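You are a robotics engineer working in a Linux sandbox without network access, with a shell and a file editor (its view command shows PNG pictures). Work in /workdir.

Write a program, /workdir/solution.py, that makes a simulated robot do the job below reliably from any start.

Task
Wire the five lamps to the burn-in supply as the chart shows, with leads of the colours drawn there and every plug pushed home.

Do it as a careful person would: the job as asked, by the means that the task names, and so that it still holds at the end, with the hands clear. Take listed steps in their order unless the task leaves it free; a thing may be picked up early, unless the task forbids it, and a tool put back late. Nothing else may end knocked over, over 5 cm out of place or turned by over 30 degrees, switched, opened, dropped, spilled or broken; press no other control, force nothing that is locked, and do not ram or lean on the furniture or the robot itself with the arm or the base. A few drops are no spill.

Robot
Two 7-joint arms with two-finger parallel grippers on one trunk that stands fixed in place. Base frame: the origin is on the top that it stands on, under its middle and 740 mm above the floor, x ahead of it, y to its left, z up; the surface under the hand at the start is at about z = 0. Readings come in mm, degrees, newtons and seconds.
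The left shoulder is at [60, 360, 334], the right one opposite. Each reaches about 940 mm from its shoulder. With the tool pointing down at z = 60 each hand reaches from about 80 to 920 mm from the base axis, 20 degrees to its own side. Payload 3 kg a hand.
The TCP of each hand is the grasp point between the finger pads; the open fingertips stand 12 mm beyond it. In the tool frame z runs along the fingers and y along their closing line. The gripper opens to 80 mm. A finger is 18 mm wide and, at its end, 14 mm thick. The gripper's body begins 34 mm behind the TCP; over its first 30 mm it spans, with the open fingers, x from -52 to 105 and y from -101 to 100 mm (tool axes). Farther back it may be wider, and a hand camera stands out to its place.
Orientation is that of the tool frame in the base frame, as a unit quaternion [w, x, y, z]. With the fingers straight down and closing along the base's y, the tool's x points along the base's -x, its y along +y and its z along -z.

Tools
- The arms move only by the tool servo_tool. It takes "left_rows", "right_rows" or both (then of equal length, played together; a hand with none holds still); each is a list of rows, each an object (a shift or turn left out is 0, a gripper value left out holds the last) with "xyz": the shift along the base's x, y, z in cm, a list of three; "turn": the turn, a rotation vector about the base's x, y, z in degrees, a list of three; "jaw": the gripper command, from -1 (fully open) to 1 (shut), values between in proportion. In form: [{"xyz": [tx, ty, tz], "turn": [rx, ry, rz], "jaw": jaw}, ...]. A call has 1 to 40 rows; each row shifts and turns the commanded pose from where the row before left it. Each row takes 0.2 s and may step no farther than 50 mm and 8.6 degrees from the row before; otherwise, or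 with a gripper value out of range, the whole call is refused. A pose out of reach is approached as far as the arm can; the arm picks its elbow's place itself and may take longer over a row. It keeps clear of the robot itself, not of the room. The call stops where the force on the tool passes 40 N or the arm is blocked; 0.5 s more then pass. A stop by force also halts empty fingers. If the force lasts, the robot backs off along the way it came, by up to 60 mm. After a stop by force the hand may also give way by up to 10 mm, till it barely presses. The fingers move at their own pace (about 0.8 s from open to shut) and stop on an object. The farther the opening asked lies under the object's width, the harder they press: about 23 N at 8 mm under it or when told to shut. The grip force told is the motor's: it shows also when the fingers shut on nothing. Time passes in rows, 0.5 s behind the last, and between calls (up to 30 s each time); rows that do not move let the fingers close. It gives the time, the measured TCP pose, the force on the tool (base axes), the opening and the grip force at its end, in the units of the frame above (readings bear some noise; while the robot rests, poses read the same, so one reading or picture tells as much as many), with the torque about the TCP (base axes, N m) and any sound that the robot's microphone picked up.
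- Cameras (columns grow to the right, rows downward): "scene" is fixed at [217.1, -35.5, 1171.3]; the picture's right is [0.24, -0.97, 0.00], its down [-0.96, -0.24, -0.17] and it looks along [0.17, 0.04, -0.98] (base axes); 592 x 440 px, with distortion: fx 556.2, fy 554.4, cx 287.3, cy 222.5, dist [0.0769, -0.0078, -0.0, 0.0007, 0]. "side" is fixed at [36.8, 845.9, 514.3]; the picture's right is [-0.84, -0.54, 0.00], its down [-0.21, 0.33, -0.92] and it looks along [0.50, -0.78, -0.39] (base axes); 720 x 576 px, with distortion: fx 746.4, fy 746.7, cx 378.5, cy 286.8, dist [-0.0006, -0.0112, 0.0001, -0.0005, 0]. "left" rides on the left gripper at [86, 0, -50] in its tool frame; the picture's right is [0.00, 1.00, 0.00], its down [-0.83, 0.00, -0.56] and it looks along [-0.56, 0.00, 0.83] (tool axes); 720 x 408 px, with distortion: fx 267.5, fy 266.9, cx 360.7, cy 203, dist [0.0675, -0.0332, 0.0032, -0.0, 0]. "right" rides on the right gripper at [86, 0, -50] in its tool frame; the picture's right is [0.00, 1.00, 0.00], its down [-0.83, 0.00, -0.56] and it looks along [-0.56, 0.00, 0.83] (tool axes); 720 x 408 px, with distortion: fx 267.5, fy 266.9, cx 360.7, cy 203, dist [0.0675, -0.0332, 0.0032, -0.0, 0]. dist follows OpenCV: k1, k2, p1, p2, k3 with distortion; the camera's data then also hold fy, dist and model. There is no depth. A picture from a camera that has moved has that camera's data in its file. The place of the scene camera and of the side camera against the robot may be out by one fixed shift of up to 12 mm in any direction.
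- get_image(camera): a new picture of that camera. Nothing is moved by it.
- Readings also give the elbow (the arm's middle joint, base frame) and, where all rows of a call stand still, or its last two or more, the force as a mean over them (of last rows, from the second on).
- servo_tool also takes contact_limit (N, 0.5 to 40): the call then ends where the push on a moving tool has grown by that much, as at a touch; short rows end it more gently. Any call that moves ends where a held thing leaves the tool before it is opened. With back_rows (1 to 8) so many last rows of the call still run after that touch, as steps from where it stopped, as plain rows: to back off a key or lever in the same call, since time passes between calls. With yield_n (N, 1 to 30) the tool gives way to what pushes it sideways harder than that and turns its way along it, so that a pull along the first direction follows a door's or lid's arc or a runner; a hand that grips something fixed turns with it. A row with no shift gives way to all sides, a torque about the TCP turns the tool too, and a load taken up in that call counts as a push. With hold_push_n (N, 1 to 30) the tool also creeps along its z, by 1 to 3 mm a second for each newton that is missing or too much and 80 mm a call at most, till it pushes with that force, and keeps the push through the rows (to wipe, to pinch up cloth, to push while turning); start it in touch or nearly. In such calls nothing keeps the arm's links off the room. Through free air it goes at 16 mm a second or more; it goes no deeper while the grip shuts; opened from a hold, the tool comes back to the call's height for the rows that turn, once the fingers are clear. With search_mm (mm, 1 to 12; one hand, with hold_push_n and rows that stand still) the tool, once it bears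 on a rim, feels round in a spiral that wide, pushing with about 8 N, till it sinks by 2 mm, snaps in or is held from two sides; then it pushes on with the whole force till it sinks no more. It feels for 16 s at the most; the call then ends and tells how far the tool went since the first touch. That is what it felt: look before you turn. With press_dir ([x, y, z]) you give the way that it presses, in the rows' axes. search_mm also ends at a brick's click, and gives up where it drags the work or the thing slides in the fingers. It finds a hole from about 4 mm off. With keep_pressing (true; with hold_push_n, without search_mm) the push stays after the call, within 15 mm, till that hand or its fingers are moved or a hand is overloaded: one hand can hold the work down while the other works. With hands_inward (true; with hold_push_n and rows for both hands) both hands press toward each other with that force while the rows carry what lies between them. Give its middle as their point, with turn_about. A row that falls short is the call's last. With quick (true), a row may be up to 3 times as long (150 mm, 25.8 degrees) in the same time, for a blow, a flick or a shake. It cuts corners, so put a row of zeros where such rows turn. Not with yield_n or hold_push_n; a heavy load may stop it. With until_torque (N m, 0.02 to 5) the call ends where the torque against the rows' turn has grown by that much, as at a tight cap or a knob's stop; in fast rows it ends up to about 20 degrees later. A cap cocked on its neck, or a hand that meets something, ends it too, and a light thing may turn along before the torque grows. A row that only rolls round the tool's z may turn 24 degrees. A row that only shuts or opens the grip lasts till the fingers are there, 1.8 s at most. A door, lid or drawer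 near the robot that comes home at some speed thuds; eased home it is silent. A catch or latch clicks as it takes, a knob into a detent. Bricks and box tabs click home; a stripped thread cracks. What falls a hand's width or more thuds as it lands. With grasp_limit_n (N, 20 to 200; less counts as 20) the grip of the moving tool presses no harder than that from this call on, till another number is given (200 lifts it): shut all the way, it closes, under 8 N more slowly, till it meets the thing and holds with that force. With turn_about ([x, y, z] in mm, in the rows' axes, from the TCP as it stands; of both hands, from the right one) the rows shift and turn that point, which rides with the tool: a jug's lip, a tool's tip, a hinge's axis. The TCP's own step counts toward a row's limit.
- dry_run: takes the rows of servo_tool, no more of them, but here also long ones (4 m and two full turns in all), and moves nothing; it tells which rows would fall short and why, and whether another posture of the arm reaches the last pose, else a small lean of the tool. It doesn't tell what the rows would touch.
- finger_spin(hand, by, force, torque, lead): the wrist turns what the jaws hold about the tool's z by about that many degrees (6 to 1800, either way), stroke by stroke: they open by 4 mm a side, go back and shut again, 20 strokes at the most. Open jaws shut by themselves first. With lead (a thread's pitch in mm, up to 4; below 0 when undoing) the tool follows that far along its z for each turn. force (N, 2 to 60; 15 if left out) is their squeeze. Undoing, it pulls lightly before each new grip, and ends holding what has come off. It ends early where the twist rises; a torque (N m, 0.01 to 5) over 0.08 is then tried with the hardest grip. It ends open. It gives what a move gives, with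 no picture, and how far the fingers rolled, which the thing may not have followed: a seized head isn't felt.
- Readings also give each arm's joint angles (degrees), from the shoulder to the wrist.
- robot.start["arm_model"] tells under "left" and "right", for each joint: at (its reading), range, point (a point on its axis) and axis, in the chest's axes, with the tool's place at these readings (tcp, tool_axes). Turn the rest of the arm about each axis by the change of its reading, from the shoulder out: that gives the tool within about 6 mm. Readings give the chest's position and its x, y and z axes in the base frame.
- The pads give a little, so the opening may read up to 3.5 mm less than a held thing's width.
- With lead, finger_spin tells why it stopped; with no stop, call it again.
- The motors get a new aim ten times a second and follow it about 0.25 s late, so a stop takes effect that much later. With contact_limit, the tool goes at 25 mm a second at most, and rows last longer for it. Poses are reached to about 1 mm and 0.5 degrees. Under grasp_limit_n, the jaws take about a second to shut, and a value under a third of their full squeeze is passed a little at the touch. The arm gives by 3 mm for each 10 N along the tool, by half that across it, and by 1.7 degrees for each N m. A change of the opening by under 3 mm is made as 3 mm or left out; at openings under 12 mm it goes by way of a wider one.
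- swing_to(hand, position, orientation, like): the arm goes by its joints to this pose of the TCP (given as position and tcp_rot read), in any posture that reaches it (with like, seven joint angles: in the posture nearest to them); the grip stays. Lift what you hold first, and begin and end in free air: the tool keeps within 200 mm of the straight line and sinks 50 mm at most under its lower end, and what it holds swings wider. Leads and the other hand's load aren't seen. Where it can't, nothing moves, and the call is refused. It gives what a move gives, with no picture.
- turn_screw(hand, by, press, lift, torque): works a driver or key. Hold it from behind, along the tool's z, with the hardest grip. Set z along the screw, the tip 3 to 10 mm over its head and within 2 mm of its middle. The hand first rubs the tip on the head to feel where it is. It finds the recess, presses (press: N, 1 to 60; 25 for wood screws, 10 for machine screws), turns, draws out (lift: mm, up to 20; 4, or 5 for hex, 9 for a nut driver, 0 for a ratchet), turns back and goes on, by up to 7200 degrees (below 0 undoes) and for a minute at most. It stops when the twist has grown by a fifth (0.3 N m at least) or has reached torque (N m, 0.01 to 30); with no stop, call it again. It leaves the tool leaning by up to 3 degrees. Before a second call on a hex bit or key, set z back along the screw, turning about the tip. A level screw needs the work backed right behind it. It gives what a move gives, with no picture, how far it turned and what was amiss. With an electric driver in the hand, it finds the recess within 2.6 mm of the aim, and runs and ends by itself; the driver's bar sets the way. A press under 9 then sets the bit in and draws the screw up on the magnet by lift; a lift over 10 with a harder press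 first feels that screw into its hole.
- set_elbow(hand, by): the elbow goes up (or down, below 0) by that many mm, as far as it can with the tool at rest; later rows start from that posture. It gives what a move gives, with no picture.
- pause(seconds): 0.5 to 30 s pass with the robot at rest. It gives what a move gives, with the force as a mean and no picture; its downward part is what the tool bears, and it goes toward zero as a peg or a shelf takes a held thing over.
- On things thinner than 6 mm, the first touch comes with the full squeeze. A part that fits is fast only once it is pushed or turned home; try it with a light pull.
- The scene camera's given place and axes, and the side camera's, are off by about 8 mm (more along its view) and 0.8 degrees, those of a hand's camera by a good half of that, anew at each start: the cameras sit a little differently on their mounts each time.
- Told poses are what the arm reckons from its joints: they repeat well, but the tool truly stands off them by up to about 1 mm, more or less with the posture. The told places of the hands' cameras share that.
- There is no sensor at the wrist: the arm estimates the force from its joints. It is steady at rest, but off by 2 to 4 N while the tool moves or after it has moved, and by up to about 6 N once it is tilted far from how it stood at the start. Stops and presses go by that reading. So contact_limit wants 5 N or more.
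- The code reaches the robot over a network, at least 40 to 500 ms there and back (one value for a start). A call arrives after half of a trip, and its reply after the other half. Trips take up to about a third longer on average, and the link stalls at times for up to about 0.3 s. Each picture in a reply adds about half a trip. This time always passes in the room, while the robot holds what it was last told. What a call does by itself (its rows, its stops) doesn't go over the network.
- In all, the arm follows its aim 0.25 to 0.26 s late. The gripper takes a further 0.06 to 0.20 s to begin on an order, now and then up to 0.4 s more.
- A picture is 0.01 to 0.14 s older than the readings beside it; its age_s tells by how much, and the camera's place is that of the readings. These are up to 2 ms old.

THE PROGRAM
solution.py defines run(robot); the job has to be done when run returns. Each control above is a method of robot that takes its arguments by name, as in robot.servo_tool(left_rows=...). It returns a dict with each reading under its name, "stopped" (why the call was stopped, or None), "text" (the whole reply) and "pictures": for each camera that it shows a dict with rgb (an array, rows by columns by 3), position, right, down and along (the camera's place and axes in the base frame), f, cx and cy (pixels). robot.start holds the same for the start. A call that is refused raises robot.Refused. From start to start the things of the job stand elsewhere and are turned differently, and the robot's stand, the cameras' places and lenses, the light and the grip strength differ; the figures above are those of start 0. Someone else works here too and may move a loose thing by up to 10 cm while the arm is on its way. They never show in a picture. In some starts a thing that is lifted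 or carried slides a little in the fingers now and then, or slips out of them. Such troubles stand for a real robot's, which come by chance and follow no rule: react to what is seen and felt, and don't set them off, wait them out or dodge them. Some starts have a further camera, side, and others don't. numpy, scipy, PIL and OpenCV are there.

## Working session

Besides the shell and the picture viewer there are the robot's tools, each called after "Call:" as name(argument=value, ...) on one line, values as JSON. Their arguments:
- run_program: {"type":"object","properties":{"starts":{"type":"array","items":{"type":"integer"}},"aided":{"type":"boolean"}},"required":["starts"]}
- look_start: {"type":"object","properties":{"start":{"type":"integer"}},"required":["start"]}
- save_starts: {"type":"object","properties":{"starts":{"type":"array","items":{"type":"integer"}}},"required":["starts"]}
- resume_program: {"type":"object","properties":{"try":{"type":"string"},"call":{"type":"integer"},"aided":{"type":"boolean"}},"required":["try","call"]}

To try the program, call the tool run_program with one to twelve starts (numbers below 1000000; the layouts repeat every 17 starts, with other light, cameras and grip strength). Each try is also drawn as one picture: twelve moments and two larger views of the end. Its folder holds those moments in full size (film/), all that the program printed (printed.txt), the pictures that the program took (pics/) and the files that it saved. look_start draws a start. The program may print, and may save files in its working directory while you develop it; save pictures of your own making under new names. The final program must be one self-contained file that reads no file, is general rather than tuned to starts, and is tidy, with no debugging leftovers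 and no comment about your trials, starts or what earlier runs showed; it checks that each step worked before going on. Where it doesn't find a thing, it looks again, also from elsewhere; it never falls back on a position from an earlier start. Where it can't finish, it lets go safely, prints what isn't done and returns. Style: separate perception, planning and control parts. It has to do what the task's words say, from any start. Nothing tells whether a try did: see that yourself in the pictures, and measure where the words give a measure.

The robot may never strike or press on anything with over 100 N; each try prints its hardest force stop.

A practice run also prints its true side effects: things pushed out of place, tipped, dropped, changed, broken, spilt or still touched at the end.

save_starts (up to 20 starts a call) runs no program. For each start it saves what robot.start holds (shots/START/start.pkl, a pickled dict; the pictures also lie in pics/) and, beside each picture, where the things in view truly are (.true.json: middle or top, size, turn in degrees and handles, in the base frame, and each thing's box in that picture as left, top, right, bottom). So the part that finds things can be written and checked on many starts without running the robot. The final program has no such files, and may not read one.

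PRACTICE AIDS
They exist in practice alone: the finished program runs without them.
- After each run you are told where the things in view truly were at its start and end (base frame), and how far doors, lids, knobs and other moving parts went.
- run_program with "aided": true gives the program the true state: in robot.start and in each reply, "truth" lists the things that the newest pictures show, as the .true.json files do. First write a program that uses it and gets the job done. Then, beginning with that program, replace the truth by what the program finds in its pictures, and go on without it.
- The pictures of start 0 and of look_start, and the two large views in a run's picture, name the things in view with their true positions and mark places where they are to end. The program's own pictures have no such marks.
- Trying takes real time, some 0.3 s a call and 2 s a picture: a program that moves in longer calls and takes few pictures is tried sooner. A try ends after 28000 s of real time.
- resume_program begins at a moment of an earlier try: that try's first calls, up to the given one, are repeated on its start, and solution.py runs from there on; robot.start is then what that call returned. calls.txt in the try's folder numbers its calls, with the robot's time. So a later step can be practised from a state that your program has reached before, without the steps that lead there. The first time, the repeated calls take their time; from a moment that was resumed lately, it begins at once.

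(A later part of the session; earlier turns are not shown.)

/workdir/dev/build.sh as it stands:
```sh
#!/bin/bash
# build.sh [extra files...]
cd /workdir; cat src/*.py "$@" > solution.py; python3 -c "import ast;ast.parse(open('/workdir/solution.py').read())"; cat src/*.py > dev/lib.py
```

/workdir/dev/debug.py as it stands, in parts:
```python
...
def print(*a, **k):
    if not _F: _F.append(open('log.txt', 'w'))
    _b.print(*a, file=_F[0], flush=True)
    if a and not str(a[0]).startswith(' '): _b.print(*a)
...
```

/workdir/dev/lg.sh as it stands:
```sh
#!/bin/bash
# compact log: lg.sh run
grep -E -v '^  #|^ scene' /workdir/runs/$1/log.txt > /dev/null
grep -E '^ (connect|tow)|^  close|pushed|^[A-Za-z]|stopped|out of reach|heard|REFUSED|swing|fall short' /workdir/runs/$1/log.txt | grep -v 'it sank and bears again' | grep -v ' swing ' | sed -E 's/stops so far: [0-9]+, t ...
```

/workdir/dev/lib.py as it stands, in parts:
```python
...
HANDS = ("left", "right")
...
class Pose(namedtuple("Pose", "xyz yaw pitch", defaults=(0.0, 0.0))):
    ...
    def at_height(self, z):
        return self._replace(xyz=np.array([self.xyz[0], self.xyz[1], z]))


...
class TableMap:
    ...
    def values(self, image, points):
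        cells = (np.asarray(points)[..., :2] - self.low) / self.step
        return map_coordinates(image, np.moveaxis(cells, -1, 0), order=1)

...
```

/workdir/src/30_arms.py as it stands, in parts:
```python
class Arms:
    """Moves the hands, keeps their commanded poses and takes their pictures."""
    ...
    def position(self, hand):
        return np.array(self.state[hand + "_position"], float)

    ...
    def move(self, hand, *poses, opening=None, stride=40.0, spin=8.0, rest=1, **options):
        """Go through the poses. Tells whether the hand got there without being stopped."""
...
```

Call:
run_program(starts=[58,59,60,61,62,63,64,65,66,67,71,72], aided=true)

```text
start 58: the program ran to its end; ended at 1234 s after 362 calls; force stops 0; side effects: none; picture: runs/031_start58/film.png
truly, at the start (base frame, mm): red lead middle [410.0, 177.0, 3.0]; red plug middle [514.0, 222.0, 7.0], turned -64.0 degrees; red plug middle [533.0, 183.0, 7.0], turned -64.0 degrees; blue lead middle [268.0, 258.0, 3.0]; blue plug middle [382.0, 296.0, 7.0], turned -82.0 degrees; blue plug middle [388.0, 252.0, 7.0], turned -82.0 degrees; green lead middle [349.0, -257.0, 3.0]; green plug middle [469.0, -269.0, 7.0], turned -106.0 degrees; green plug middle [457.0, -311.0, 7.0], turned -106.0 degrees; black lead middle [285.0, 352.0, 3.0]; black plug middle [402.0, 380.0, 7.0], turned -87.0 degrees; black plug middle [404.0, 337.0, 7.0], turned -87.0 degrees; orange lead middle [427.0, -369.0, 3.0]; orange plug middle [537.0, -319.0, 7.0], turned -76.0 degrees; orange plug middle [547.0, -362.0, 7.0], turned -76.0 degrees; wiring chart middle [712.0, 343.0, 133.0], turned -90.0 degrees
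truly, at the end (base frame, mm): red lead middle [303.0, 37.0, 36.0]; red plug middle [366.0, 80.0, 40.0], turned -90.0 degrees; red plug middle [446.0, 15.0, 98.0], turned -90.0 degrees; blue lead middle [328.0, 82.0, 38.0]; blue plug middle [446.0, 80.0, 98.0], turned 90.0 degrees; blue plug middle [366.0, 15.0, 40.0], turned -90.0 degrees; green lead middle [333.0, -72.0, 54.0]; green plug middle [446.0, -180.0, 98.0], turned -90.0 degrees; green plug middle [365.0, -50.0, 41.0], turned -90.0 degrees; black lead middle [305.0, -56.0, 42.0]; black plug middle [446.0, -50.0, 98.0], turned -94.0 degrees; black plug middle [366.0, -115.0, 40.0], turned -90.0 degrees; orange lead middle [348.0, -196.0, 36.0]; orange plug middle [446.0, -115.0, 98.0], turned 90.0 degrees; orange plug middle [365.0, -180.0, 39.0], turned -90.0 degrees
inspect 0 [1.0, 1.0, 1.0, 1.0, 0.99, 0.96, 0.48, 0.98, 1.0, 1.0]
done in 12
real time 913 cpu 34

start 59: the program ran to its end; ended at 1148 s after 363 calls; force stops 0; side effects: none; picture: runs/031_start59/film.png
truly, at the start (base frame, mm): red lead middle [228.0, 96.0, 3.0]; red plug middle [306.0, 187.0, 7.0], turned -51.0 degrees; red plug middle [334.0, 153.0, 7.0], turned -51.0 degrees; blue lead middle [297.0, 226.0, 3.0]; blue plug middle [395.0, 296.0, 7.0], turned -65.0 degrees; blue plug middle [413.0, 256.0, 7.0], turned -65.0 degrees; green lead middle [459.0, -267.0, 3.0]; green plug middle [583.0, -268.0, 7.0], turned -122.0 degrees; green plug middle [560.0, -306.0, 7.0], turned -122.0 degrees; black lead middle [263.0, 437.0, 3.0]; black plug middle [380.0, 406.0, 7.0], turned -116.0 degrees; black plug middle [361.0, 366.0, 7.0], turned -116.0 degrees; orange lead middle [323.0, -461.0, 3.0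]; orange plug middle [430.0, -407.0, 7.0], turned -74.0 degrees; orange plug middle [443.0, -449.0, 7.0], turned -74.0 degrees; wiring chart middle [689.0, 354.0, 133.0], turned -97.0 degrees
truly, at the end (base frame, mm): red lead middle [326.0, 7.0, 38.0]; red plug middle [446.0, 15.0, 98.0], turned 90.0 degrees; red plug middle [366.0, 80.0, 40.0], turned -90.0 degrees; blue lead middle [323.0, 80.0, 39.0]; blue plug middle [446.0, 80.0, 98.0], turned 90.0 degrees; blue plug middle [366.0, 15.0, 40.0], turned -90.0 degrees; green lead middle [317.0, -131.0, 47.0]; green plug middle [446.0, -180.0, 98.0], turned 101.0 degrees; green plug middle [366.0, -50.0, 40.0], turned -90.0 degrees; black lead middle [319.0, -36.0, 55.0]; black plug middle [366.0, -115.0, 40.0], turned -90.0 degrees; black plug middle [446.0, -50.0, 98.0], turned 91.0 degrees; orange lead middle [344.0, -196.0, 38.0]; orange plug middle [366.0, -180.0, 40.0], turned -90.0 degrees; orange plug middle [446.0, -115.0, 98.0], turned 90.0 degrees
inspect 0 [1.0, 0.73, 1.0, 1.0, 1.0, 1.0, 0.58, 0.62, 1.0, 1.0]
done in 12
real time 827 cpu 30

start 60: the program ran to its end; ended at 1214 s after 363 calls; force stops 0; side effects: none; picture: runs/031_start60/film.png
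truly, at the start (base frame, mm): red lead middle [311.0, 131.0, 3.0]; red plug middle [429.0, 106.0, 7.0], turned -112.0 degrees; red plug middle [412.0, 66.0, 7.0], turned -112.0 degrees; blue lead middle [253.0, 204.0, 3.0]; blue plug middle [369.0, 231.0, 7.0], turned -87.0 degrees; blue plug middle [372.0, 188.0, 7.0], turned -90.0 degrees; green lead middle [429.0, -466.0, 3.0]; green plug middle [525.0, -466.0, 7.0], turned -68.0 degrees; green plug middle [542.0, -506.0, 7.0], turned -68.0 degrees; black lead middle [252.0, 275.0, 3.0]; black plug middle [366.0, 314.0, 7.0], turned -82.0 degrees; black plug middle [372.0, 270.0, 7.0], turned -82.0 degrees; orange lead middle [329.0, -526.0, 3.0]; orange plug middle [444.0, -489.0, 7.0], turned -83.0 degrees; orange plug middle [449.0, -533.0, 7.0], turned -83.0 degrees; wiring chart middle [636.0, 228.0, 133.0], turned -81.0 degrees
truly, at the end (base frame, mm): red lead middle [297.0, -2.0, 39.0]; red plug middle [316.0, -20.0, 40.0], turned 90.0 degrees; red plug middle [396.0, -85.0, 98.0], turned 90.0 degrees; blue lead middle [263.0, -18.0, 38.0]; blue plug middle [396.0, -20.0, 98.0], turned 95.0 degrees; blue plug middle [316.0, -85.0, 40.0], turned -91.0 degrees; green lead middle [312.0, -158.0, 59.0]; green plug middle [316.0, -150.0, 40.0], turned -90.0 degrees; green plug middle [396.0, -280.0, 99.0], turned -90.0 degrees; black lead middle [267.0, -137.0, 38.0]; black plug middle [316.0, -215.0, 40.0], turned -90.0 degrees; black plug middle [395.0, -150.0, 97.0], turned 90.0 degrees; orange lead middle [277.0, -225.0, 53.0]; orange plug middle [316.0, -280.0, 40.0], turned -83.0 degrees; orange plug middle [396.0, -215.0, 98.0], turned 28.0 degrees
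inspect 0 [0.97, 1.0, 1.0, 1.0, 1.0, 0.62, 1.0, 1.0, 1.0, 1.0]
done in 12
real time 936 cpu 42

start 61: the program ran to its end; ended at 1093 s after 359 calls; force stops 0; side effects: none; picture: runs/031_start61/film.png
truly, at the start (base frame, mm): red lead middle [407.0, 241.0, 3.0]; red plug middle [520.0, 290.0, 7.0], turned -87.0 degrees; red plug middle [522.0, 246.0, 7.0], turned -87.0 degrees; blue lead middle [280.0, 275.0, 4.0]; blue plug middle [387.0, 329.0, 7.0], turned -70.0 degrees; blue plug middle [400.0, 288.0, 7.0], turned -74.0 degrees; green lead middle [463.0, -309.0, 3.0]; green plug middle [582.0, -328.0, 7.0], turned -110.0 degrees; green plug middle [567.0, -370.0, 7.0], turned -110.0 degrees; black lead middle [340.0, 352.0, 3.0]; black plug middle [433.0, 428.0, 7.0], turned -61.0 degrees; black plug middle [455.0, 390.0, 7.0], turned -61.0 degrees; orange lead middle [374.0, -275.0, 4.0]; orange plug middle [491.0, -314.0, 7.0], turned -128.0 degrees; orange plug middle [464.0, -348.0, 7.0], turned -128.0 degrees; wiring chart middle [692.0, 317.0, 133.0], turned -96.0 degrees
truly, at the end (base frame, mm): red lead middle [348.0, 93.0, 36.0]; red plug middle [446.0, 15.0, 98.0], turned -75.0 degrees; red plug middle [366.0, 80.0, 40.0], turned -90.0 degrees; blue lead middle [319.0, 81.0, 33.0]; blue plug middle [446.0, 80.0, 98.0], turned 93.0 degrees; blue plug middle [366.0, 15.0, 40.0], turned -90.0 degrees; green lead middle [306.0, -141.0, 37.0]; green plug middle [366.0, -50.0, 40.0], turned -90.0 degrees; green plug middle [446.0, -180.0, 98.0], turned -90.0 degrees; black lead middle [318.0, -44.0, 33.0]; black plug middle [366.0, -115.0, 40.0], turned -90.0 degrees; black plug middle [446.0, -50.0, 98.0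], turned 90.0 degrees; orange lead middle [322.0, -110.0, 45.0]; orange plug middle [446.0, -115.0, 98.0], turned 90.0 degrees; orange plug middle [366.0, -180.0, 40.0], turned -92.0 degrees
inspect 0 [0.9, 1.0, 1.0, 1.0, 0.34, 1.0, 1.0, 1.0, 1.0, 0.65]
done in 12
real time 840 cpu 50

start 62: the program ran to its end; ended at 1844 s after 554 calls; force stops 0; side effects: none; picture: runs/031_start62/film.png
truly, at the start (base frame, mm): red lead middle [257.0, 167.0, 4.0]; red plug middle [360.0, 226.0, 7.0], turned -74.0 degrees; red plug middle [373.0, 184.0, 7.0], turned -74.0 degrees; blue lead middle [168.0, 155.0, 3.0]; blue plug middle [279.0, 199.0, 7.0], turned -79.0 degrees; blue plug middle [288.0, 156.0, 7.0], turned -79.0 degrees; green lead middle [314.0, -265.0, 4.0]; green plug middle [421.0, -290.0, 7.0], turned -123.0 degrees; green plug middle [420.0, -336.0, 7.0], turned -119.0 degrees; black lead middle [355.0, 253.0, 3.0]; black plug middle [448.0, 278.0, 7.0], turned -53.0 degrees; black plug middle [475.0, 243.0, 7.0], turned -53.0 degrees; orange lead middle [372.0, -308.0, 3.0]; orange plug middle [483.0, -355.0, 7.0], turned -124.0 degrees; orange plug middle [458.0, -391.0, 7.0], turned -123.0 degrees; wiring chart middle [636.0, 306.0, 133.0], turned -86.0 degrees
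truly, at the end (base frame, mm): red lead middle [277.0, -4.0, 51.0]; red plug middle [316.0, 80.0, 40.0], turned -90.0 degrees; red plug middle [396.0, 15.0, 98.0], turned 90.0 degrees; blue lead middle [282.0, 4.0, 45.0]; blue plug middle [396.0, 80.0, 98.0], turned -90.0 degrees; blue plug middle [315.0, 15.0, 39.0], turned -90.0 degrees; green lead middle [275.0, -160.0, 46.0]; green plug middle [396.0, -180.0, 98.0], turned 90.0 degrees; green plug middle [315.0, -51.0, 41.0], turned -88.0 degrees; black lead middle [323.0, -138.0, 64.0]; black plug middle [395.0, -50.0, 97.0], turned 90.0 degrees; black plug middle [316.0, -115.0, 40.0], turned -91.0 degrees; orange lead middle [282.0, -127.0, 49.0]; orange plug middle [316.0, -180.0, 40.0], turned -90.0 degrees; orange plug middle [396.0, -115.0, 98.0], turned -90.0 degrees
FAILED lay green
UNPLUG ('orange', 'lamp')
UNPLUG ('green', 'supply')
inspect 0 [0.97, 1.0, 1.0, 1.0, 1.0, 0.49, 0.4, 1.0, 1.0, 1.0]
done in 17
real time 1481 cpu 68

start 63: the program ran to its end; ended at 1324 s after 383 calls; force stops 0; side effects: none; picture: runs/031_start63/film.png
truly, at the start (base frame, mm): red lead middle [253.0, 232.0, 3.0]; red plug middle [365.0, 189.0, 7.0], turned -122.0 degrees; red plug middle [342.0, 151.0, 7.0], turned -122.0 degrees; blue lead middle [357.0, 241.0, 3.0]; blue plug middle [469.0, 232.0, 7.0], turned -91.0 degrees; blue plug middle [468.0, 188.0, 7.0], turned -91.0 degrees; green lead middle [482.0, -444.0, 3.0]; green plug middle [574.0, -367.0, 7.0], turned -60.0 degrees; green plug middle [595.0, -405.0, 7.0], turned -60.0 degrees; black lead middle [363.0, 465.0, 3.0]; black plug middle [470.0, 411.0, 7.0], turned -127.0 degrees; black plug middle [444.0, 376.0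, 7.0], turned -127.0 degrees; orange lead middle [296.0, -419.0, 3.0]; orange plug middle [414.0, -391.0, 7.0], turned -87.0 degrees; orange plug middle [416.0, -435.0, 7.0], turned -87.0 degrees; wiring chart middle [679.0, 313.0, 133.0], turned -91.0 degrees
truly, at the end (base frame, mm): red lead middle [324.0, 7.0, 38.0]; red plug middle [446.0, 15.0, 98.0], turned -90.0 degrees; red plug middle [366.0, 80.0, 40.0], turned -90.0 degrees; blue lead middle [315.0, 87.0, 42.0]; blue plug middle [366.0, 15.0, 40.0], turned -90.0 degrees; blue plug middle [446.0, 80.0, 98.0], turned 90.0 degrees; green lead middle [319.0, -142.0, 49.0]; green plug middle [446.0, -180.0, 98.0], turned -178.0 degrees; green plug middle [366.0, -50.0, 40.0], turned -90.0 degrees; black lead middle [314.0, -39.0, 41.0]; black plug middle [366.0, -115.0, 40.0], turned -91.0 degrees; black plug middle [446.0, -50.0, 98.0], turned 89.0 degrees; orange lead middle [336.0, -191.0, 40.0]; orange plug middle [365.0, -180.0, 40.0], turned -91.0 degrees; orange plug middle [446.0, -115.0, 98.0], turned 89.0 degrees
MISSED red True
MISSED red True
inspect 0 [1.0, 0.46, 1.0, 1.0, 1.0, 0.94, 1.0, 1.0, 1.0, 0.61]
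done in 13
real time 952 cpu 33

start 64: the program ran to its end; ended at 1228 s after 359 calls; force stops 0; side effects: none; picture: runs/031_start64/film.png
truly, at the start (base frame, mm): red lead middle [357.0, 307.0, 4.0]; red plug middle [470.0, 280.0, 7.0], turned -114.0 degrees; red plug middle [462.0, 240.0, 7.0], turned -114.0 degrees; blue lead middle [394.0, 365.0, 4.0]; blue plug middle [514.0, 383.0, 7.0], turned -92.0 degrees; blue plug middle [509.0, 340.0, 7.0], turned -94.0 degrees; green lead middle [443.0, -277.0, 3.0]; green plug middle [542.0, -209.0, 7.0], turned -66.0 degrees; green plug middle [559.0, -249.0, 7.0], turned -66.0 degrees; black lead middle [262.0, 425.0, 3.0]; black plug middle [370.0, 479.0, 7.0], turned -74.0 degrees; black plug middle [382.0, 436.0, 7.0], turned -74.0 degrees; orange lead middle [440.0, -384.0, 3.0]; orange plug middle [543.0, -322.0, 7.0], turned -70.0 degrees; orange plug middle [559.0, -364.0, 7.0], turned -70.0 degrees; wiring chart middle [671.0, 449.0, 133.0], turned -96.0 degrees
truly, at the end (base frame, mm): red lead middle [337.0, 138.0, 39.0]; red plug middle [446.0, 65.0, 98.0], turned -90.0 degrees; red plug middle [366.0, 130.0, 40.0], turned 62.0 degrees; blue lead middle [320.0, 138.0, 70.0]; blue plug middle [446.0, 130.0, 98.0], turned 172.0 degrees; blue plug middle [366.0, 65.0, 40.0], turned -90.0 degrees; green lead middle [318.0, -48.0, 106.0]; green plug middle [446.0, -130.0, 98.0], turned 90.0 degrees; green plug middle [366.0, 0.0, 40.0], turned 90.0 degrees; black lead middle [312.0, -15.0, 92.0]; black plug middle [366.0, -65.0, 40.0], turned -90.0 degrees; black plug middle [446.0, 0.0, 98.0], turned -90.0 degrees; orange lead middle [337.0, -142.0, 39.0];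 orange plug middle [366.0, -130.0, 40.0], turned -90.0 degrees; orange plug middle [446.0, -65.0, 98.0], turned 90.0 degrees
inspect 0 [1.0, 0.96, 1.0, 1.0, 1.0, 0.42, 1.0, 1.0, 1.0, 1.0]
done in 12
real time 931 cpu 36

start 65: the program ran to its end; ended at 1042 s after 318 calls; force stops 0; side effects: none; picture: runs/031_start65/film.png
truly, at the start (base frame, mm): red lead middle [335.0, 313.0, 3.0]; red plug middle [445.0, 264.0, 7.0], turned -125.0 degrees; red plug middle [420.0, 228.0, 7.0], turned -125.0 degrees; blue lead middle [408.0, 245.0, 5.0]; blue plug middle [518.0, 285.0, 7.0], turned -78.0 degrees; blue plug middle [527.0, 242.0, 7.0], turned -78.0 degrees; green lead middle [477.0, -281.0, 3.0]; green plug middle [596.0, -264.0, 7.0], turned -92.0 degrees; green plug middle [595.0, -308.0, 7.0], turned -92.0 degrees; black lead middle [283.0, 386.0, 4.0]; black plug middle [371.0, 468.0, 7.0], turned -58.0 degrees; black plug middle [395.0, 430.0, 7.0], turned -57.0 degrees; orange lead middle [322.0, -423.0, 3.0]; orange plug middle [426.0, -362.0, 7.0], turned -69.0 degrees; orange plug middle [441.0, -403.0, 7.0], turned -70.0 degrees; wiring chart middle [671.0, 432.0, 133.0], turned -92.0 degrees
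truly, at the end (base frame, mm): red lead middle [327.0, 50.0, 53.0]; red plug middle [365.0, 130.0, 41.0], turned -90.0 degrees; red plug middle [446.0, 65.0, 98.0], turned 90.0 degrees; blue lead middle [309.0, 92.0, 42.0]; blue plug middle [366.0, 65.0, 40.0], turned -90.0 degrees; blue plug middle [446.0, 130.0, 98.0], turned -90.0 degrees; green lead middle [322.0, -93.0, 43.0]; green plug middle [446.0, -130.0, 98.0], turned -101.0 degrees; green plug middle [366.0, 0.0, 40.0], turned -89.0 degrees; black lead middle [319.0, 10.0, 34.0]; black plug middle [365.0, -65.0, 41.0], turned -90.0 degrees; black plug middle [446.0, 0.0, 98.0], turned 90.0 degrees; orange lead middle [337.0, -143.0, 40.0]; orange plug middle [366.0, -130.0, 40.0], turned -90.0 degrees; orange plug middle [446.0, -65.0, 98.0], turned 90.0 degrees
inspect 0 [1.0, 0.98, 0.51, 0.98, 1.0, 1.0, 0.65, 0.5, 1.0, 1.0]
done in 10
real time 789 cpu 28

start 66: the program ran to its end; ended at 2313 s after 705 calls; force stops 0; side effects: none; picture: runs/031_start66/film.png
truly, at the start (base frame, mm): red lead middle [282.0, 126.0, 4.0]; red plug middle [406.0, 101.0, 7.0], turned -113.0 degrees; red plug middle [374.0, 59.0, 7.0], turned -107.0 degrees; blue lead middle [262.0, 157.0, 3.0]; blue plug middle [378.0, 189.0, 7.0], turned -85.0 degrees; blue plug middle [381.0, 144.0, 7.0], turned -87.0 degrees; green lead middle [386.0, -461.0, 4.0]; green plug middle [493.0, -421.0, 7.0], turned -73.0 degrees; green plug middle [506.0, -463.0, 7.0], turned -73.0 degrees; black lead middle [288.0, 360.0, 3.0]; black plug middle [408.0, 356.0, 7.0], turned -102.0 degrees; black plug middle [398.0, 313.0, 7.0], turned -103.0 degrees; orange lead middle [305.0, -431.0, 3.0]; orange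 plug middle [425.0, -434.0, 7.0], turned -102.0 degrees; orange plug middle [416.0, -477.0, 7.0], turned -102.0 degrees; wiring chart middle [553.0, 274.0, 133.0], turned -93.0 degrees
truly, at the end (base frame, mm): red lead middle [287.0, -4.0, 39.0]; red plug middle [316.0, -20.0, 40.0], turned 90.0 degrees; red plug middle [396.0, -85.0, 98.0], turned -90.0 degrees; blue lead middle [271.0, -7.0, 47.0]; blue plug middle [315.0, -85.0, 41.0], turned -91.0 degrees; blue plug middle [396.0, -20.0, 98.0], turned -89.0 degrees; green lead middle [318.0, -161.0, 63.0]; green plug middle [396.0, -280.0, 98.0], turned -90.0 degrees; green plug middle [316.0, -150.0, 40.0], turned -90.0 degrees; black lead middle [272.0, -141.0, 32.0]; black plug middle [316.0, -215.0, 40.0], turned -90.0 degrees; black plug middle [396.0, -150.0, 98.0], turned -6.0 degrees; orange lead middle [277.0, -198.0, 38.0]; orange plug middle [315.0, -280.0, 40.0], turned 75.0 degrees; orange plug middle [396.0, -215.0, 98.0], turned -90.0 degrees
REGRIP
FAILED push orange
FAILED aside orange
UNPLUG ('orange', 'supply')
FAILED carry orange
MISSED orange False
MISSED orange False
MISSED orange True
REGRIP
FAILED push blue
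FAILED lay red
inspect 0 [0.32, 1.0, 1.0, 1.0, 1.0, 0.56, 1.0, 1.0, 1.0, 1.0]
done in 24
real time 1923 cpu 85

start 67: the program ran to its end; ended at 2070 s after 625 calls; force stops 0; side effects: none; picture: runs/031_start67/film.png
truly, at the start (base frame, mm): red lead middle [258.0, 314.0, 4.0]; red plug middle [378.0, 321.0, 7.0], turned -95.0 degrees; red plug middle [373.0, 277.0, 7.0], turned -97.0 degrees; blue lead middle [270.0, 358.0, 4.0]; blue plug middle [377.0, 402.0, 7.0], turned -80.0 degrees; blue plug middle [394.0, 364.0, 7.0], turned -84.0 degrees; green lead middle [460.0, -145.0, 6.0]; green plug middle [584.0, -142.0, 7.0], turned -118.0 degrees; green plug middle [563.0, -181.0, 7.0], turned -118.0 degrees; black lead middle [325.0, 491.0, 3.0]; black plug middle [442.0, 516.0, 7.0], turned -89.0 degrees; black plug middle [443.0, 472.0, 7.0], turned -89.0 degrees; orange lead middle [372.0, -175.0, 3.0]; orange plug middle [496.0, -186.0, 7.0], turned -120.0 degrees; orange plug middle [474.0, -224.0, 7.0], turned -120.0 degrees; wiring chart middle [658.0, 514.0, 133.0], turned -79.0 degrees
truly, at the end (base frame, mm): red lead middle [337.0, 188.0, 48.0]; red plug middle [366.0, 180.0, 40.0], turned 90.0 degrees; red plug middle [446.0, 115.0, 98.0], turned 90.0 degrees; blue lead middle [337.0, 201.0, 37.0]; blue plug middle [446.0, 180.0, 98.0], turned 135.0 degrees; blue plug middle [366.0, 115.0, 40.0], turned -90.0 degrees; green lead middle [335.0, -61.0, 44.0]; green plug middle [446.0, -80.0, 98.0], turned -90.0 degrees; green plug middle [366.0, 50.0, 40.0], turned -90.0 degrees; black lead middle [329.0, 64.0, 43.0]; black plug middle [366.0, -15.0, 40.0], turned -91.0 degrees; black plug middle [446.0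, 50.0, 98.0], turned -90.0 degrees; orange lead middle [318.0, -12.0, 55.0]; orange plug middle [446.0, -15.0, 98.0], turned 90.0 degrees; orange plug middle [366.0, -80.0, 40.0], turned -91.0 degrees
MISSED red False
MISSED blue True
MISSED blue True
MISSED blue False
MISSED blue False
MISSED blue False
MISSED blue False
UNPLUG ('red', 'lamp')
UNPLUG ('blue', 'supply')
inspect 0 [1.0, 0.69, 0.57, 1.0, 1.0, 1.0, 1.0, 1.0, 1.0, 1.0]
done in 23
real time 1376 cpu 82

start 71: the program ran to its end; ended at 3168 s after 947 calls; force stops 1, the hardest at 89 N; side effects: none; picture: runs/031_start71/film.png
truly, at the start (base frame, mm): red lead middle [343.0, 215.0, 3.0]; red plug middle [463.0, 218.0, 7.0], turned -100.0 degrees; red plug middle [456.0, 174.0, 7.0], turned -100.0 degrees; blue lead middle [276.0, 349.0, 4.0]; blue plug middle [390.0, 314.0, 7.0], turned -115.0 degrees; blue plug middle [370.0, 275.0, 7.0], turned -118.0 degrees; green lead middle [296.0, -266.0, 3.0]; green plug middle [415.0, -283.0, 7.0], turned -108.0 degrees; green plug middle [401.0, -324.0, 7.0], turned -108.0 degrees; black lead middle [266.0, 380.0, 6.0]; black plug middle [373.0, 432.0, 7.0], turned -75.0 degrees; black plug middle [389.0, 380.0, 7.0], turned -84.0 degrees; orange lead middle [401.0, -374.0, 3.0]; orange plug middle [521.0, -364.0, 7.0], turned -96.0 degrees; orange plug middle [516.0, -408.0, 7.0], turned -96.0 degrees; wiring chart middle [659.0, 352.0, 133.0], turned -79.0 degrees
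truly, at the end (base frame, mm): red lead middle [143.0, 704.0, -16.0]; red plug middle [132.0, 662.0, 13.0], turned 10.0 degrees; red plug middle [184.0, 720.0, -91.0], turned -133.0 degrees; blue lead middle [245.0, 685.0, -13.0]; blue plug middle [118.0, 732.0, -21.0], turned -93.0 degrees; blue plug middle [390.0, 595.0, 8.0], turned 16.0 degrees; green lead middle [338.0, -103.0, 69.0]; green plug middle [366.0, -50.0, 40.0], turned -90.0 degrees; green plug middle [446.0, -180.0, 98.0], turned -90.0 degrees; black lead middle [339.0, -21.0, 51.0]; black plug middle [446.0, -50.0, 98.0], turned -91.0 degrees; black plug middle [366.0, -115.0, 40.0], turned -128.0 degrees; orange lead middle [344.0, -200.0, 36.0]; orange plug middle [366.0, -180.0, 40.0], turned -90.0 degrees; orange plug middle [445.0, -115.0, 97.0], turned 88.0 degrees
FAILED lay blue
REGRIP
FAILED push red
REGRIP
FAILED push red
REGRIP
FAILED push red
FAILED lay blue
FAILED lay blue
inspect 1 [1.0, 1.0, 0.38, 1.0, 1.0, 1.0, 0.0]
inspect 1 [1.0, 0.01, 0.56, 1.0, 1.0, 1.0]
UNPLUG ('green', 'lamp')
UNPLUG ('black', 'lamp')
MISSED red True
UNPLUG ('blue', 'lamp')
UNPLUG ('red', 'supply')
FAILED aside red
UNPLUG ('blue', 'supply')
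MISSED red False
MISSED red False
Not done: no way was found to take the remaining leads. Leads not known to be wired: red blue
real time 2720 cpu 138

start 72: the program ran to its end; ended at 1319 s after 415 calls; force stops 1, the hardest at 40 N; side effects: none; picture: runs/031_start72/film.png
truly, at the start (base frame, mm): red lead middle [217.0, 60.0, 3.0]; red plug middle [327.0, 107.0, 7.0], turned -77.0 degrees; red plug middle [337.0, 64.0, 7.0], turned -77.0 degrees; blue lead middle [410.0, 280.0, 3.0]; blue plug middle [524.0, 318.0, 7.0], turned -82.0 degrees; blue plug middle [530.0, 274.0, 7.0], turned -82.0 degrees; green lead middle [373.0, -334.0, 4.0]; green plug middle [472.0, -268.0, 7.0], turned -60.0 degrees; green plug middle [489.0, -303.0, 7.0], turned -68.0 degrees; black lead middle [398.0, 497.0, 3.0]; black plug middle [510.0, 452.0, 7.0], turned -123.0 degrees; black plug middle [486.0, 415.0, 7.0], turned -123.0 degrees; orange lead middle [318.0, -392.0, 4.0]; orange plug middle [440.0, -396.0, 7.0], turned -99.0 degrees; orange plug middle [427.0, -443.0, 7.0], turned -105.0 degrees; wiring chart middle [701.0, 306.0, 133.0], turned -86.0 degrees
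truly, at the end (base frame, mm): red lead middle [316.0, 17.0, 36.0]; red plug middle [446.0, 15.0, 98.0], turned -94.0 degrees; red plug middle [366.0, 80.0, 40.0], turned 91.0 degrees; blue lead middle [316.0, 85.0, 38.0]; blue plug middle [446.0, 80.0, 98.0], turned 91.0 degrees; blue plug middle [366.0, 15.0, 40.0], turned -91.0 degrees; green lead middle [322.0, -155.0, 46.0]; green plug middle [446.0, -180.0, 98.0], turned 90.0 degrees; green plug middle [366.0, -50.0, 40.0], turned 90.0 degrees; black lead middle [337.0, -140.0, 61.0]; black plug middle [366.0, -115.0, 40.0], turned -89.0 degrees; black plug middle [446.0, -50.0, 98.0], turned -90.0 degrees; orange lead middle [329.0, -105.0, 46.0]; orange plug middle [446.0, -115.0, 98.0], turned 90.0 degrees; orange plug middle [366.0, -180.0, 40.0], turned -90.0 degrees
FAILED lay green
MISSED black False
inspect 0 [1.0, 1.0, 1.0, 1.0, 0.48, 1.0, 1.0, 1.0, 1.0, 0.5]
done in 15
real time 992 cpu 58
```

```bash
cd /workdir; grep -h STOPPED runs/031*/log.txt | sort | uniq -c; cat > dev/lq.sh <<'EOF'
#!/bin/bash
/workdir/dev/lg.sh $1 ${2:-150} | grep -v "^ close '" | grep -v 'set_e\|heard: snap\|pushed again\|p=\[[^]]*, 1[0-9]\.[0-9]\] .*changed by\|^ #.* dry ' | sed -E 's/ j=\[[^]]*\]//; s/stopped in row [0-9]+ \([a-z ]*\): //; s/\(\[/[/g; s/\]\)/]/g' | awk '/^ (connect|tow)|^UNPLUG/{n++} {print}'
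EOF
chmod +x dev/lq.sh; dev/lq.sh 031_start71 | head -75; grep -m1 -B6 -A2 "hardest at 89" runs/031_start71/log.txt | cut -c1-260
```

```text
      1   STOPPED "stopped in row 1 (left hand): the force on the tool changed by as much as was asked; the commanded pose now lies on the row's line, as far along as the tool got"
      1   STOPPED "stopped in row 17 (left hand): the force on the tool changed by as much as was asked; the commanded pose now lies on the row's line, as far along as the tool got"
      1   STOPPED "stopped in row 2 (left hand): the force on the tool changed by as much as was asked; the commanded pose now lies on the row's line, as far along as the tool got"
      2   STOPPED "stopped in row 2 (right hand): the force on the tool changed by as much as was asked; the commanded pose now lies on the row's line, as far along as the tool got"
      1   STOPPED "stopped in row 3 (right hand): the force on the tool changed by as much as was asked; the commanded pose now lies on the row's line, as far along as the tool got"
      1   STOPPED "stopped in row 4 (left hand): the force on the tool changed by as much as was asked; the commanded pose now lies on the row's line, as far along as the tool got"
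      3   STOPPED "stopped in row 4 (right hand): the force on the tool changed by as much as was asked; the commanded pose now lies on the row's line, as far along as the tool got"
      3   STOPPED "stopped in row 5 (left hand): the force on the tool changed by as much as was asked; the commanded pose now lies on the row's line, as far along as the tool got"
      4   STOPPED "stopped in row 5 (right hand): the force on the tool changed by as much as was asked; the commanded pose now lies on the row's line, as far along as the tool got"
      5   STOPPED "stopped in row 6 (left hand): the force on the tool changed by as much as was asked; the commanded pose now lies on the row's line, as far along as the tool got"
      3   STOPPED "stopped in row 6 (right hand): the force on the tool changed by as much as was asked; the commanded pose now lies on the row's line, as far along as the tool got"
      4   STOPPED "stopped in row 7 (left hand): the force on the tool changed by as much as was asked; the commanded pose now lies on the row's line, as far along as the tool got"
      3   STOPPED "stopped in row 7 (right hand): the force on the tool changed by as much as was asked; the commanded pose now lies on the row's line, as far along as the tool got"
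      3   STOPPED "stopped in row 8 (left hand): the force on the tool changed by as much as was asked; the commanded pose now lies on the row's line, as far along as the tool got"
      4   STOPPED "stopped in row 8 (right hand): the force on the tool changed by as much as was asked; the commanded pose now lies on the row's line, as far along as the tool got"
      1   STOPPED 'stopped in row 1 (left hand): the force on the tool passed its limit at 89 N (the readings are from after the stop); the commanded pose is now the measured one'
     12   STOPPED 'stopped in row 3 (left hand): it sank and bears again, or is held from two sides; the commanded pose is now the measured one'
     12   STOPPED 'stopped in row 3 (right hand): it sank and bears again, or is held from two sides; the commanded pose is now the measured one'
      1   STOPPED 'stopped in row 4 (right hand): the force on the tool passed its limit at 40 N (the readings are from after the stop); the commanded pose is now the measured one'
 tow 'green', 'left', [ 315.4, -295.2, 13. ], yaw=-11.5), cost=2.3, yaw=348.4, ahead=85.0) [ 200., -150., 7.], yaw=-90)
 STOPPED "the force on the tool changed by as much as was asked; the commanded pose now lies on the row's line, as far a
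 connect 'green', 'right', [236.9, 92.6, 14.5], yaw=97.3), cost=0.4, yaw=97.3) supply [218.2 213. 7. ]
 pushed green right [ 0.5 -0.9 0.2] 1
 connect 'black', 'left', [369.2, 430.6, 14.5], yaw=14.8), cost=0.5, yaw=14.8) supply [252.8 213.6 7. ]
 pushed black left [ 0.8 -0.2 1. ] 1
 connect 'black', 'right', [299.8, 230. , 14.5], yaw=66.7), cost=3.9, yaw=66.7) lamp None
 STOPPED "the force on the tool changed by as much as was asked; the commanded pose now lies on the row's line, as far 
 pushed black right [ 5.2 -0.5 -1.2] 1
 connect 'orange', 'right', [ 519.1, -363.1, 14.5], yaw=-4.2), cost=0.5, yaw=-4.2) supply [ 428.9 -508.2 7. ]
 pushed orange right [ 2.3 -0.8 2.8] 1
 connect 'orange', 'right', [ 397.3, -489.1, 14.5], yaw=-64.5), cost=0.5, yaw=-64.5) lamp None
 pushed orange right [ 2.2 -0.5 0. ] 1
 connect 'green', 'right', [198.6, 185.6, 14.5], yaw=76.6), cost=0.9, yaw=76.6) lamp None
 pushed green right [ 2.1 -0.3 -1.2] 1
 tow 'blue', 'right', [343.9, 166. , 13. ], yaw=91.5), opening=32.0, cost=3.1, yaw=79.5, ahead=73.0) [200., 150., 7.], yaw=90)
 STOPPED "the force on the tool changed by as much as was asked; the commanded pose now lies on the row's line, as far 
 STOPPED "the force on the tool changed by as much as was asked; the commanded pose now lies on the row's line, as far 
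 #213 servo r t=684 p=[343.3, 160.6, 275.1] w=3.2 the force on the tool changed by as 
FAILED lay blue
 connect 'red', 'left', [460.2, 233.2, 14.5], yaw=-3.9), opening=60.0, cost=2.0, yaw=-3.9) supply [ 195.8 -171. 7. ]
 #243 servo l t=805 p=[360.7, 80.3, 44.1] w=12.9 left hand out of reach, approached as far as the arm can: row 1 (ro
REGRIP
 pushed red left [ 1.4 -0.2 1.7] 0
FAILED push red
 STOPPED "the force on the tool changed by as much as was asked; the commanded pose now lies on the row's line, as far a
 connect 'red', 'left', [389.4, 301.1, 14.5], yaw=-58.8), cost=0.9, yaw=-58.8) supply [370.4 418.9 7. ]
 #286 servo l t=990 p=[360.3, 80.5, 39.5] w=12.9 left hand out of reach, approached as far as the arm can: row 2 (row
REGRIP
 pushed red left [ 1.3 -0.3 0.5] 0
FAILED push red
 STOPPED "the force on the tool changed by as much as was asked; the commanded pose now lies on the row's line, as far a
 connect 'red', 'left', [395.7, 383.9, 14.5], yaw=88.8), cost=0.6, yaw=88.8) supply [340.7 320.2 7. ]
 #329 servo l t=1160 p=[361.1, 80.4, 44.4] w=12.9 left hand out of reach, approached as far as the arm can: row 2 (row
REGRIP
 pushed red left [ 1.1 -0.1 0.5] 0
FAILED push red
 connect 'red', 'left', [441.8, 304.7, 14.5], yaw=32.9), cost=0.5, yaw=32.9) supply [104.4 121.9 7. ]
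 pushed red left [ 1.9 -0.3 1.4] 1
 tow 'blue', 'right', [398.9, 140.6, 15.4], yaw=99.8, pitch=32.0), opening=79, cost=6.9, yaw=87.8, ahead=61.0) [ 400., -400., 7.], yaw=30)
 STOPPED "the force on the tool changed by as much as was asked; the commanded pose now lies on the row's line, as far 
 #407 servo r t=1424 p=[394.1, 156.2, 170.2] w=3.0 the force on the tool changed by as
FAILED lay blue
 tow 'blue', 'right', [341. , 113.8, 15.4], yaw=126.9, pitch=32.0), opening=32.0, cost=6.0, yaw=138.9, ahead=121.0) [350., 250., 7.], yaw=-120)
 STOPPED "the force on the tool changed by as much as was asked; the commanded pose now lies on the row's line, as far 
 #444 servo r t=1519 p=[334.3, 110.7, 140.7] w=2.3 heard: pop the force on the tool c
FAILED lay blue
 #448 servo r t=1531 p=[444.3, -50.2, 327.3] w=80.0 heard: thud
inspect 1 [1.0, 1.0, 0.3, 1.0, 1.0, 1.0, 0.0]
 tow 'blue', 'left', [355.4, 206.3, 14.5], yaw=-192.7), opening=79, cost=4.5, yaw=-168.7) [450., 250., 7.], yaw=-90)
 #465 servo l t=1607 p=[449.9, 557.5, 440.3] w=12.9 heard: pop
inspect 1 [1.0, 0.0, 0.5, 1.0, 1.0, 1.0]
UNPLUG ('green', 'lamp')
 #503 servo r t=1714 p=[413.7, -179.2, 106.3] w=13.8 heard: pop
UNPLUG ('black', 'lamp')
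 #539 servo r t=1808 p=[414.2, -48.7, 105.7] w=13.1 heard: pop
 connect 'black', 'right', [ 453.2, -399.4, 14.5], yaw=30.0), cost=0.3, yaw=30.0) supply [239.3 102.7 7. ]
 pushed black right [ 1. -0.9 0.3] 1
 connect 'black', 'right', [241.5, 138.3, 14.5], yaw=215.5), cost=0.6, yaw=-144.4) lamp None
 pushed black right [ 0.5 -0.5 0.2] 1
 connect 'green', 'right', [ 374.8, -316.8, 14.5], yaw=-47.9), cost=1.2, yaw=-47.9) lamp None
 pushed green right [ 3.6 -0.4 -1.5] 1
 tow 'red', 'right', [185.2, -1.2, 13. ], yaw=124.5), cost=2.1, yaw=124.5, ahead=115.0) [250., 200., 7.], yaw=-180)
 connect 'red', 'right', [259.1, 191.3, 14.5], yaw=163.0), cost=0.8, yaw=163.0) supply [ 195.8 -171. 7. ]
 pushed red right [ 0.8 -1. -0.9] 1
 connect 'blue', 'left', [453.6, 243.3, 14.5], yaw=-129.3), cost=0.6, yaw=-129.3) supply [399.8 350.1 7. ]
 pushed blue left [ 1.9 0.1 -2.9] 1
 connect 'blue', 'left', [394.6, 358.7, 14.5], yaw=88.0), cost=0.8, yaw=88.0) lamp None
 pushed blue left [ 3. -0.4 0.2] 1
 tow 'red', 'right', [266.3, -58.8, 13. ], yaw=17.9), cost=2.3, yaw=17.9, ahead=133.0) [460.7, 288.1, 7. ], yaw=45.8)
 tow 'red', 'right', [396.5, 247.7, 13. ], yaw=77.9), cost=1.7, yaw=437.9, ahead=-79.0) [340.7, 320.2, 7. ], yaw=71.1)
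MISSED red True
UNPLUG ('blue', 'lamp')
 #787 servo l t=2654 p=[413.1, 80.0, 105.1] w=13.3 heard: pop
UNPLUG ('red', 'supply')
UNPLUG ('red', 'supply')
  #818 servo l t=2748 p=[357.5, 81.2, 111.9] F=[0.0, 1.5, -0.1] w=27.8 j=[-49, -32, 101, 150, 57, 38, 3]
  #819 servo l t=2751 p=[357.2, 80.6, 64.9] F=[-0.1, -0.7, 1.3] w=27.8 j=[-62, -34, 117, 148, 66, 34, -3]
  #820 servo l t=2752 p=[356.1, 80.5, 52.4] F=[-0.6, -0.5, 4.3] w=27.8 j=[-64, -36, 120, 147, 69, 33, -5]
  #821 servo l t=2754 p=[356.3, 81.4, 47.2] F=[-1.7, 0.8, 3.3] w=27.8 j=[-65, -37, 121, 147, 70, 33, -6]
  STOPPED 'stopped in row 1 (left hand): the force on the tool passed its limit at 89 N (the readings are from after the stop); the commanded pose is now the measured one'
  #822 servo l t=2755 p=[352.7, 80.4, 47.7] F=[-5.6, 1.4, 5.4] w=12.9 j=[-65, -36, 121, 147, 70, 33, -6] stops so far: 1, the hardest at 89 N stopped in row 1 (left hand): the force on the tool passed its limit at 89 N (the readings are from after the stop); t
  #823 servo l t=2757 p=[333.9, 80.1, 45.9] F=[0.4, 0.2, 0.4] w=12.9 j=[-62, -35, 121, 149, 72, 32, -4] heard: pop stops so far: 1, the hardest at 89 N
  #824 dry every row is in reach
```

```bash
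cd /workdir/dev; python3 mm.py 031_start71:0,1,2,3,4,7,8,9,11,13,15,16,18,26,28
```

```text
(no output)
```

View /workdir/v/a.png

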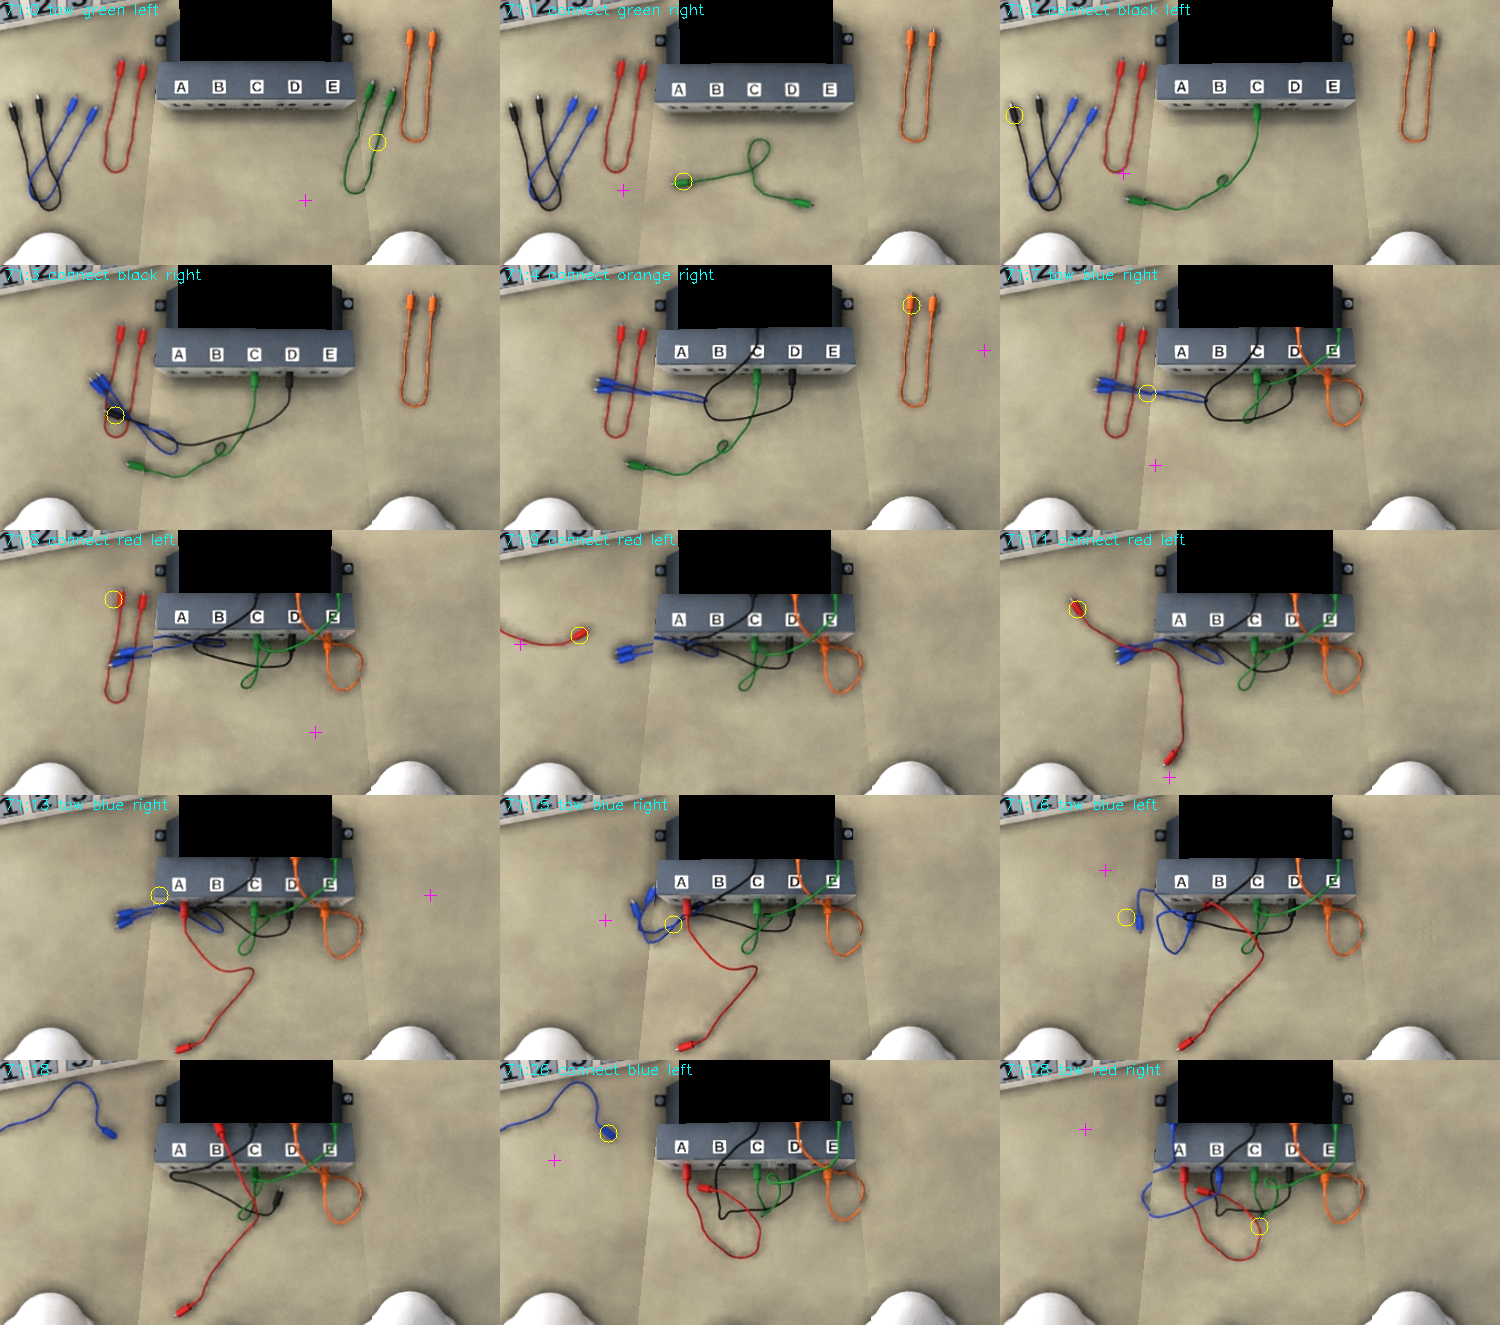

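```bash
cd /workdir; grep -A12 -m1 "^ connect Hold(colour='black'" runs/031_start71/log.txt | cut -c1-130; cat > dev/x_lift.py <<'EOF'


def run(robot):
    arms = Arms(robot); hand = min(HANDS, key=lambda h: arms.position(h)[2]); ims = []
    def snap(tag):
        r = robot._r.get_image(camera="side" if "side" in robot.start["pictures"] else "scene")
        a = list(r["pictures"].values())[0]["rgb"].copy(); cv2.putText(a, tag, (4, 16), 0, .6, (255, 255, 0), 2); ims.append(a)
        print(tag, [(t["name"], t["centre"]) for t in r["truth"] if t["centre"][2] > 14 and "chart" not in t["name"]])
    for z in (250, 350, 440, 520, 600, 660):
        arms.move(hand, arms.aim[hand].at_height(z), contact_limit=12); snap(str(z))
    cv2.imwrite("lift.png", np.vstack([np.hstack(ims[:3]), np.hstack(ims[3:])])[..., ::-1])
EOF
dev/build.sh dev/x_lift.py dev/debug.py
```

```text
 connect Hold(colour='black', hand='left', pose=Pose(xyz=array([369.2, 430.6,  14.5]), yaw=14.888428073286057, pitch=0.0), opening
  #83 servo l t=260 p=[370.1, 431.0, 110.7] F=[-0.8, 0.7, 1.0] w=80.0 j=[-52, -11, 46, 170, 25, 19, -15]
  #84 image left shot23
  close Hold(colour='black', hand='left', pose=Pose(xyz=array([370.9, 431.2,  14.5]), yaw=15.079931140357218, pitch=0.0), opening=
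  #85 servo l t=263 p=[371.9, 431.7, 32.7] F=[1.0, 1.2, 1.5] w=28.1 j=[-45, 15, 18, 162, -57, 6, 44]
  #86 servo l t=264 p=[371.1, 431.3, 19.7] F=[-1.3, 0.0, 2.6] w=28.1 j=[-40, 19, 12, 160, -65, 4, 51]
  #87 servo l t=266 p=[371.0, 431.3, 14.8] F=[-1.3, 1.1, 2.5] w=28.1 j=[-38, 20, 10, 159, -68, 4, 54]
  #88 servo l t=268 p=[370.9, 431.3, 14.9] F=[-1.4, 1.2, 2.9] w=12.9 j=[-38, 20, 10, 159, -68, 4, 54]
  #89 image left shot24
  #90 servo l t=296 p=[307.9, 214.1, 440.1] F=[-0.9, 2.2, 0.7] w=12.9 j=[-32, -69, 36, 142, 34, 101, -11]
  #91 set_e l t=297 p=[307.8, 214.0, 440.5] F=[0.8, 2.4, -0.1] w=12.9 j=[10, -52, 14, 145, 11, 86, 18] left hand out of reach, app
  #92 servo l t=318 p=[336.6, -114.3, 108.2] F=[-0.6, 3.2, -0.5] w=12.9 j=[25, 26, 34, 126, -24, 35, 76]
  #93 servo l t=321 p=[337.0, -114.9, 48.4] F=[0.6, 1.0, 2.1] w=12.9 j=[29, 34, 28, 124, -32, 29, 81]
```

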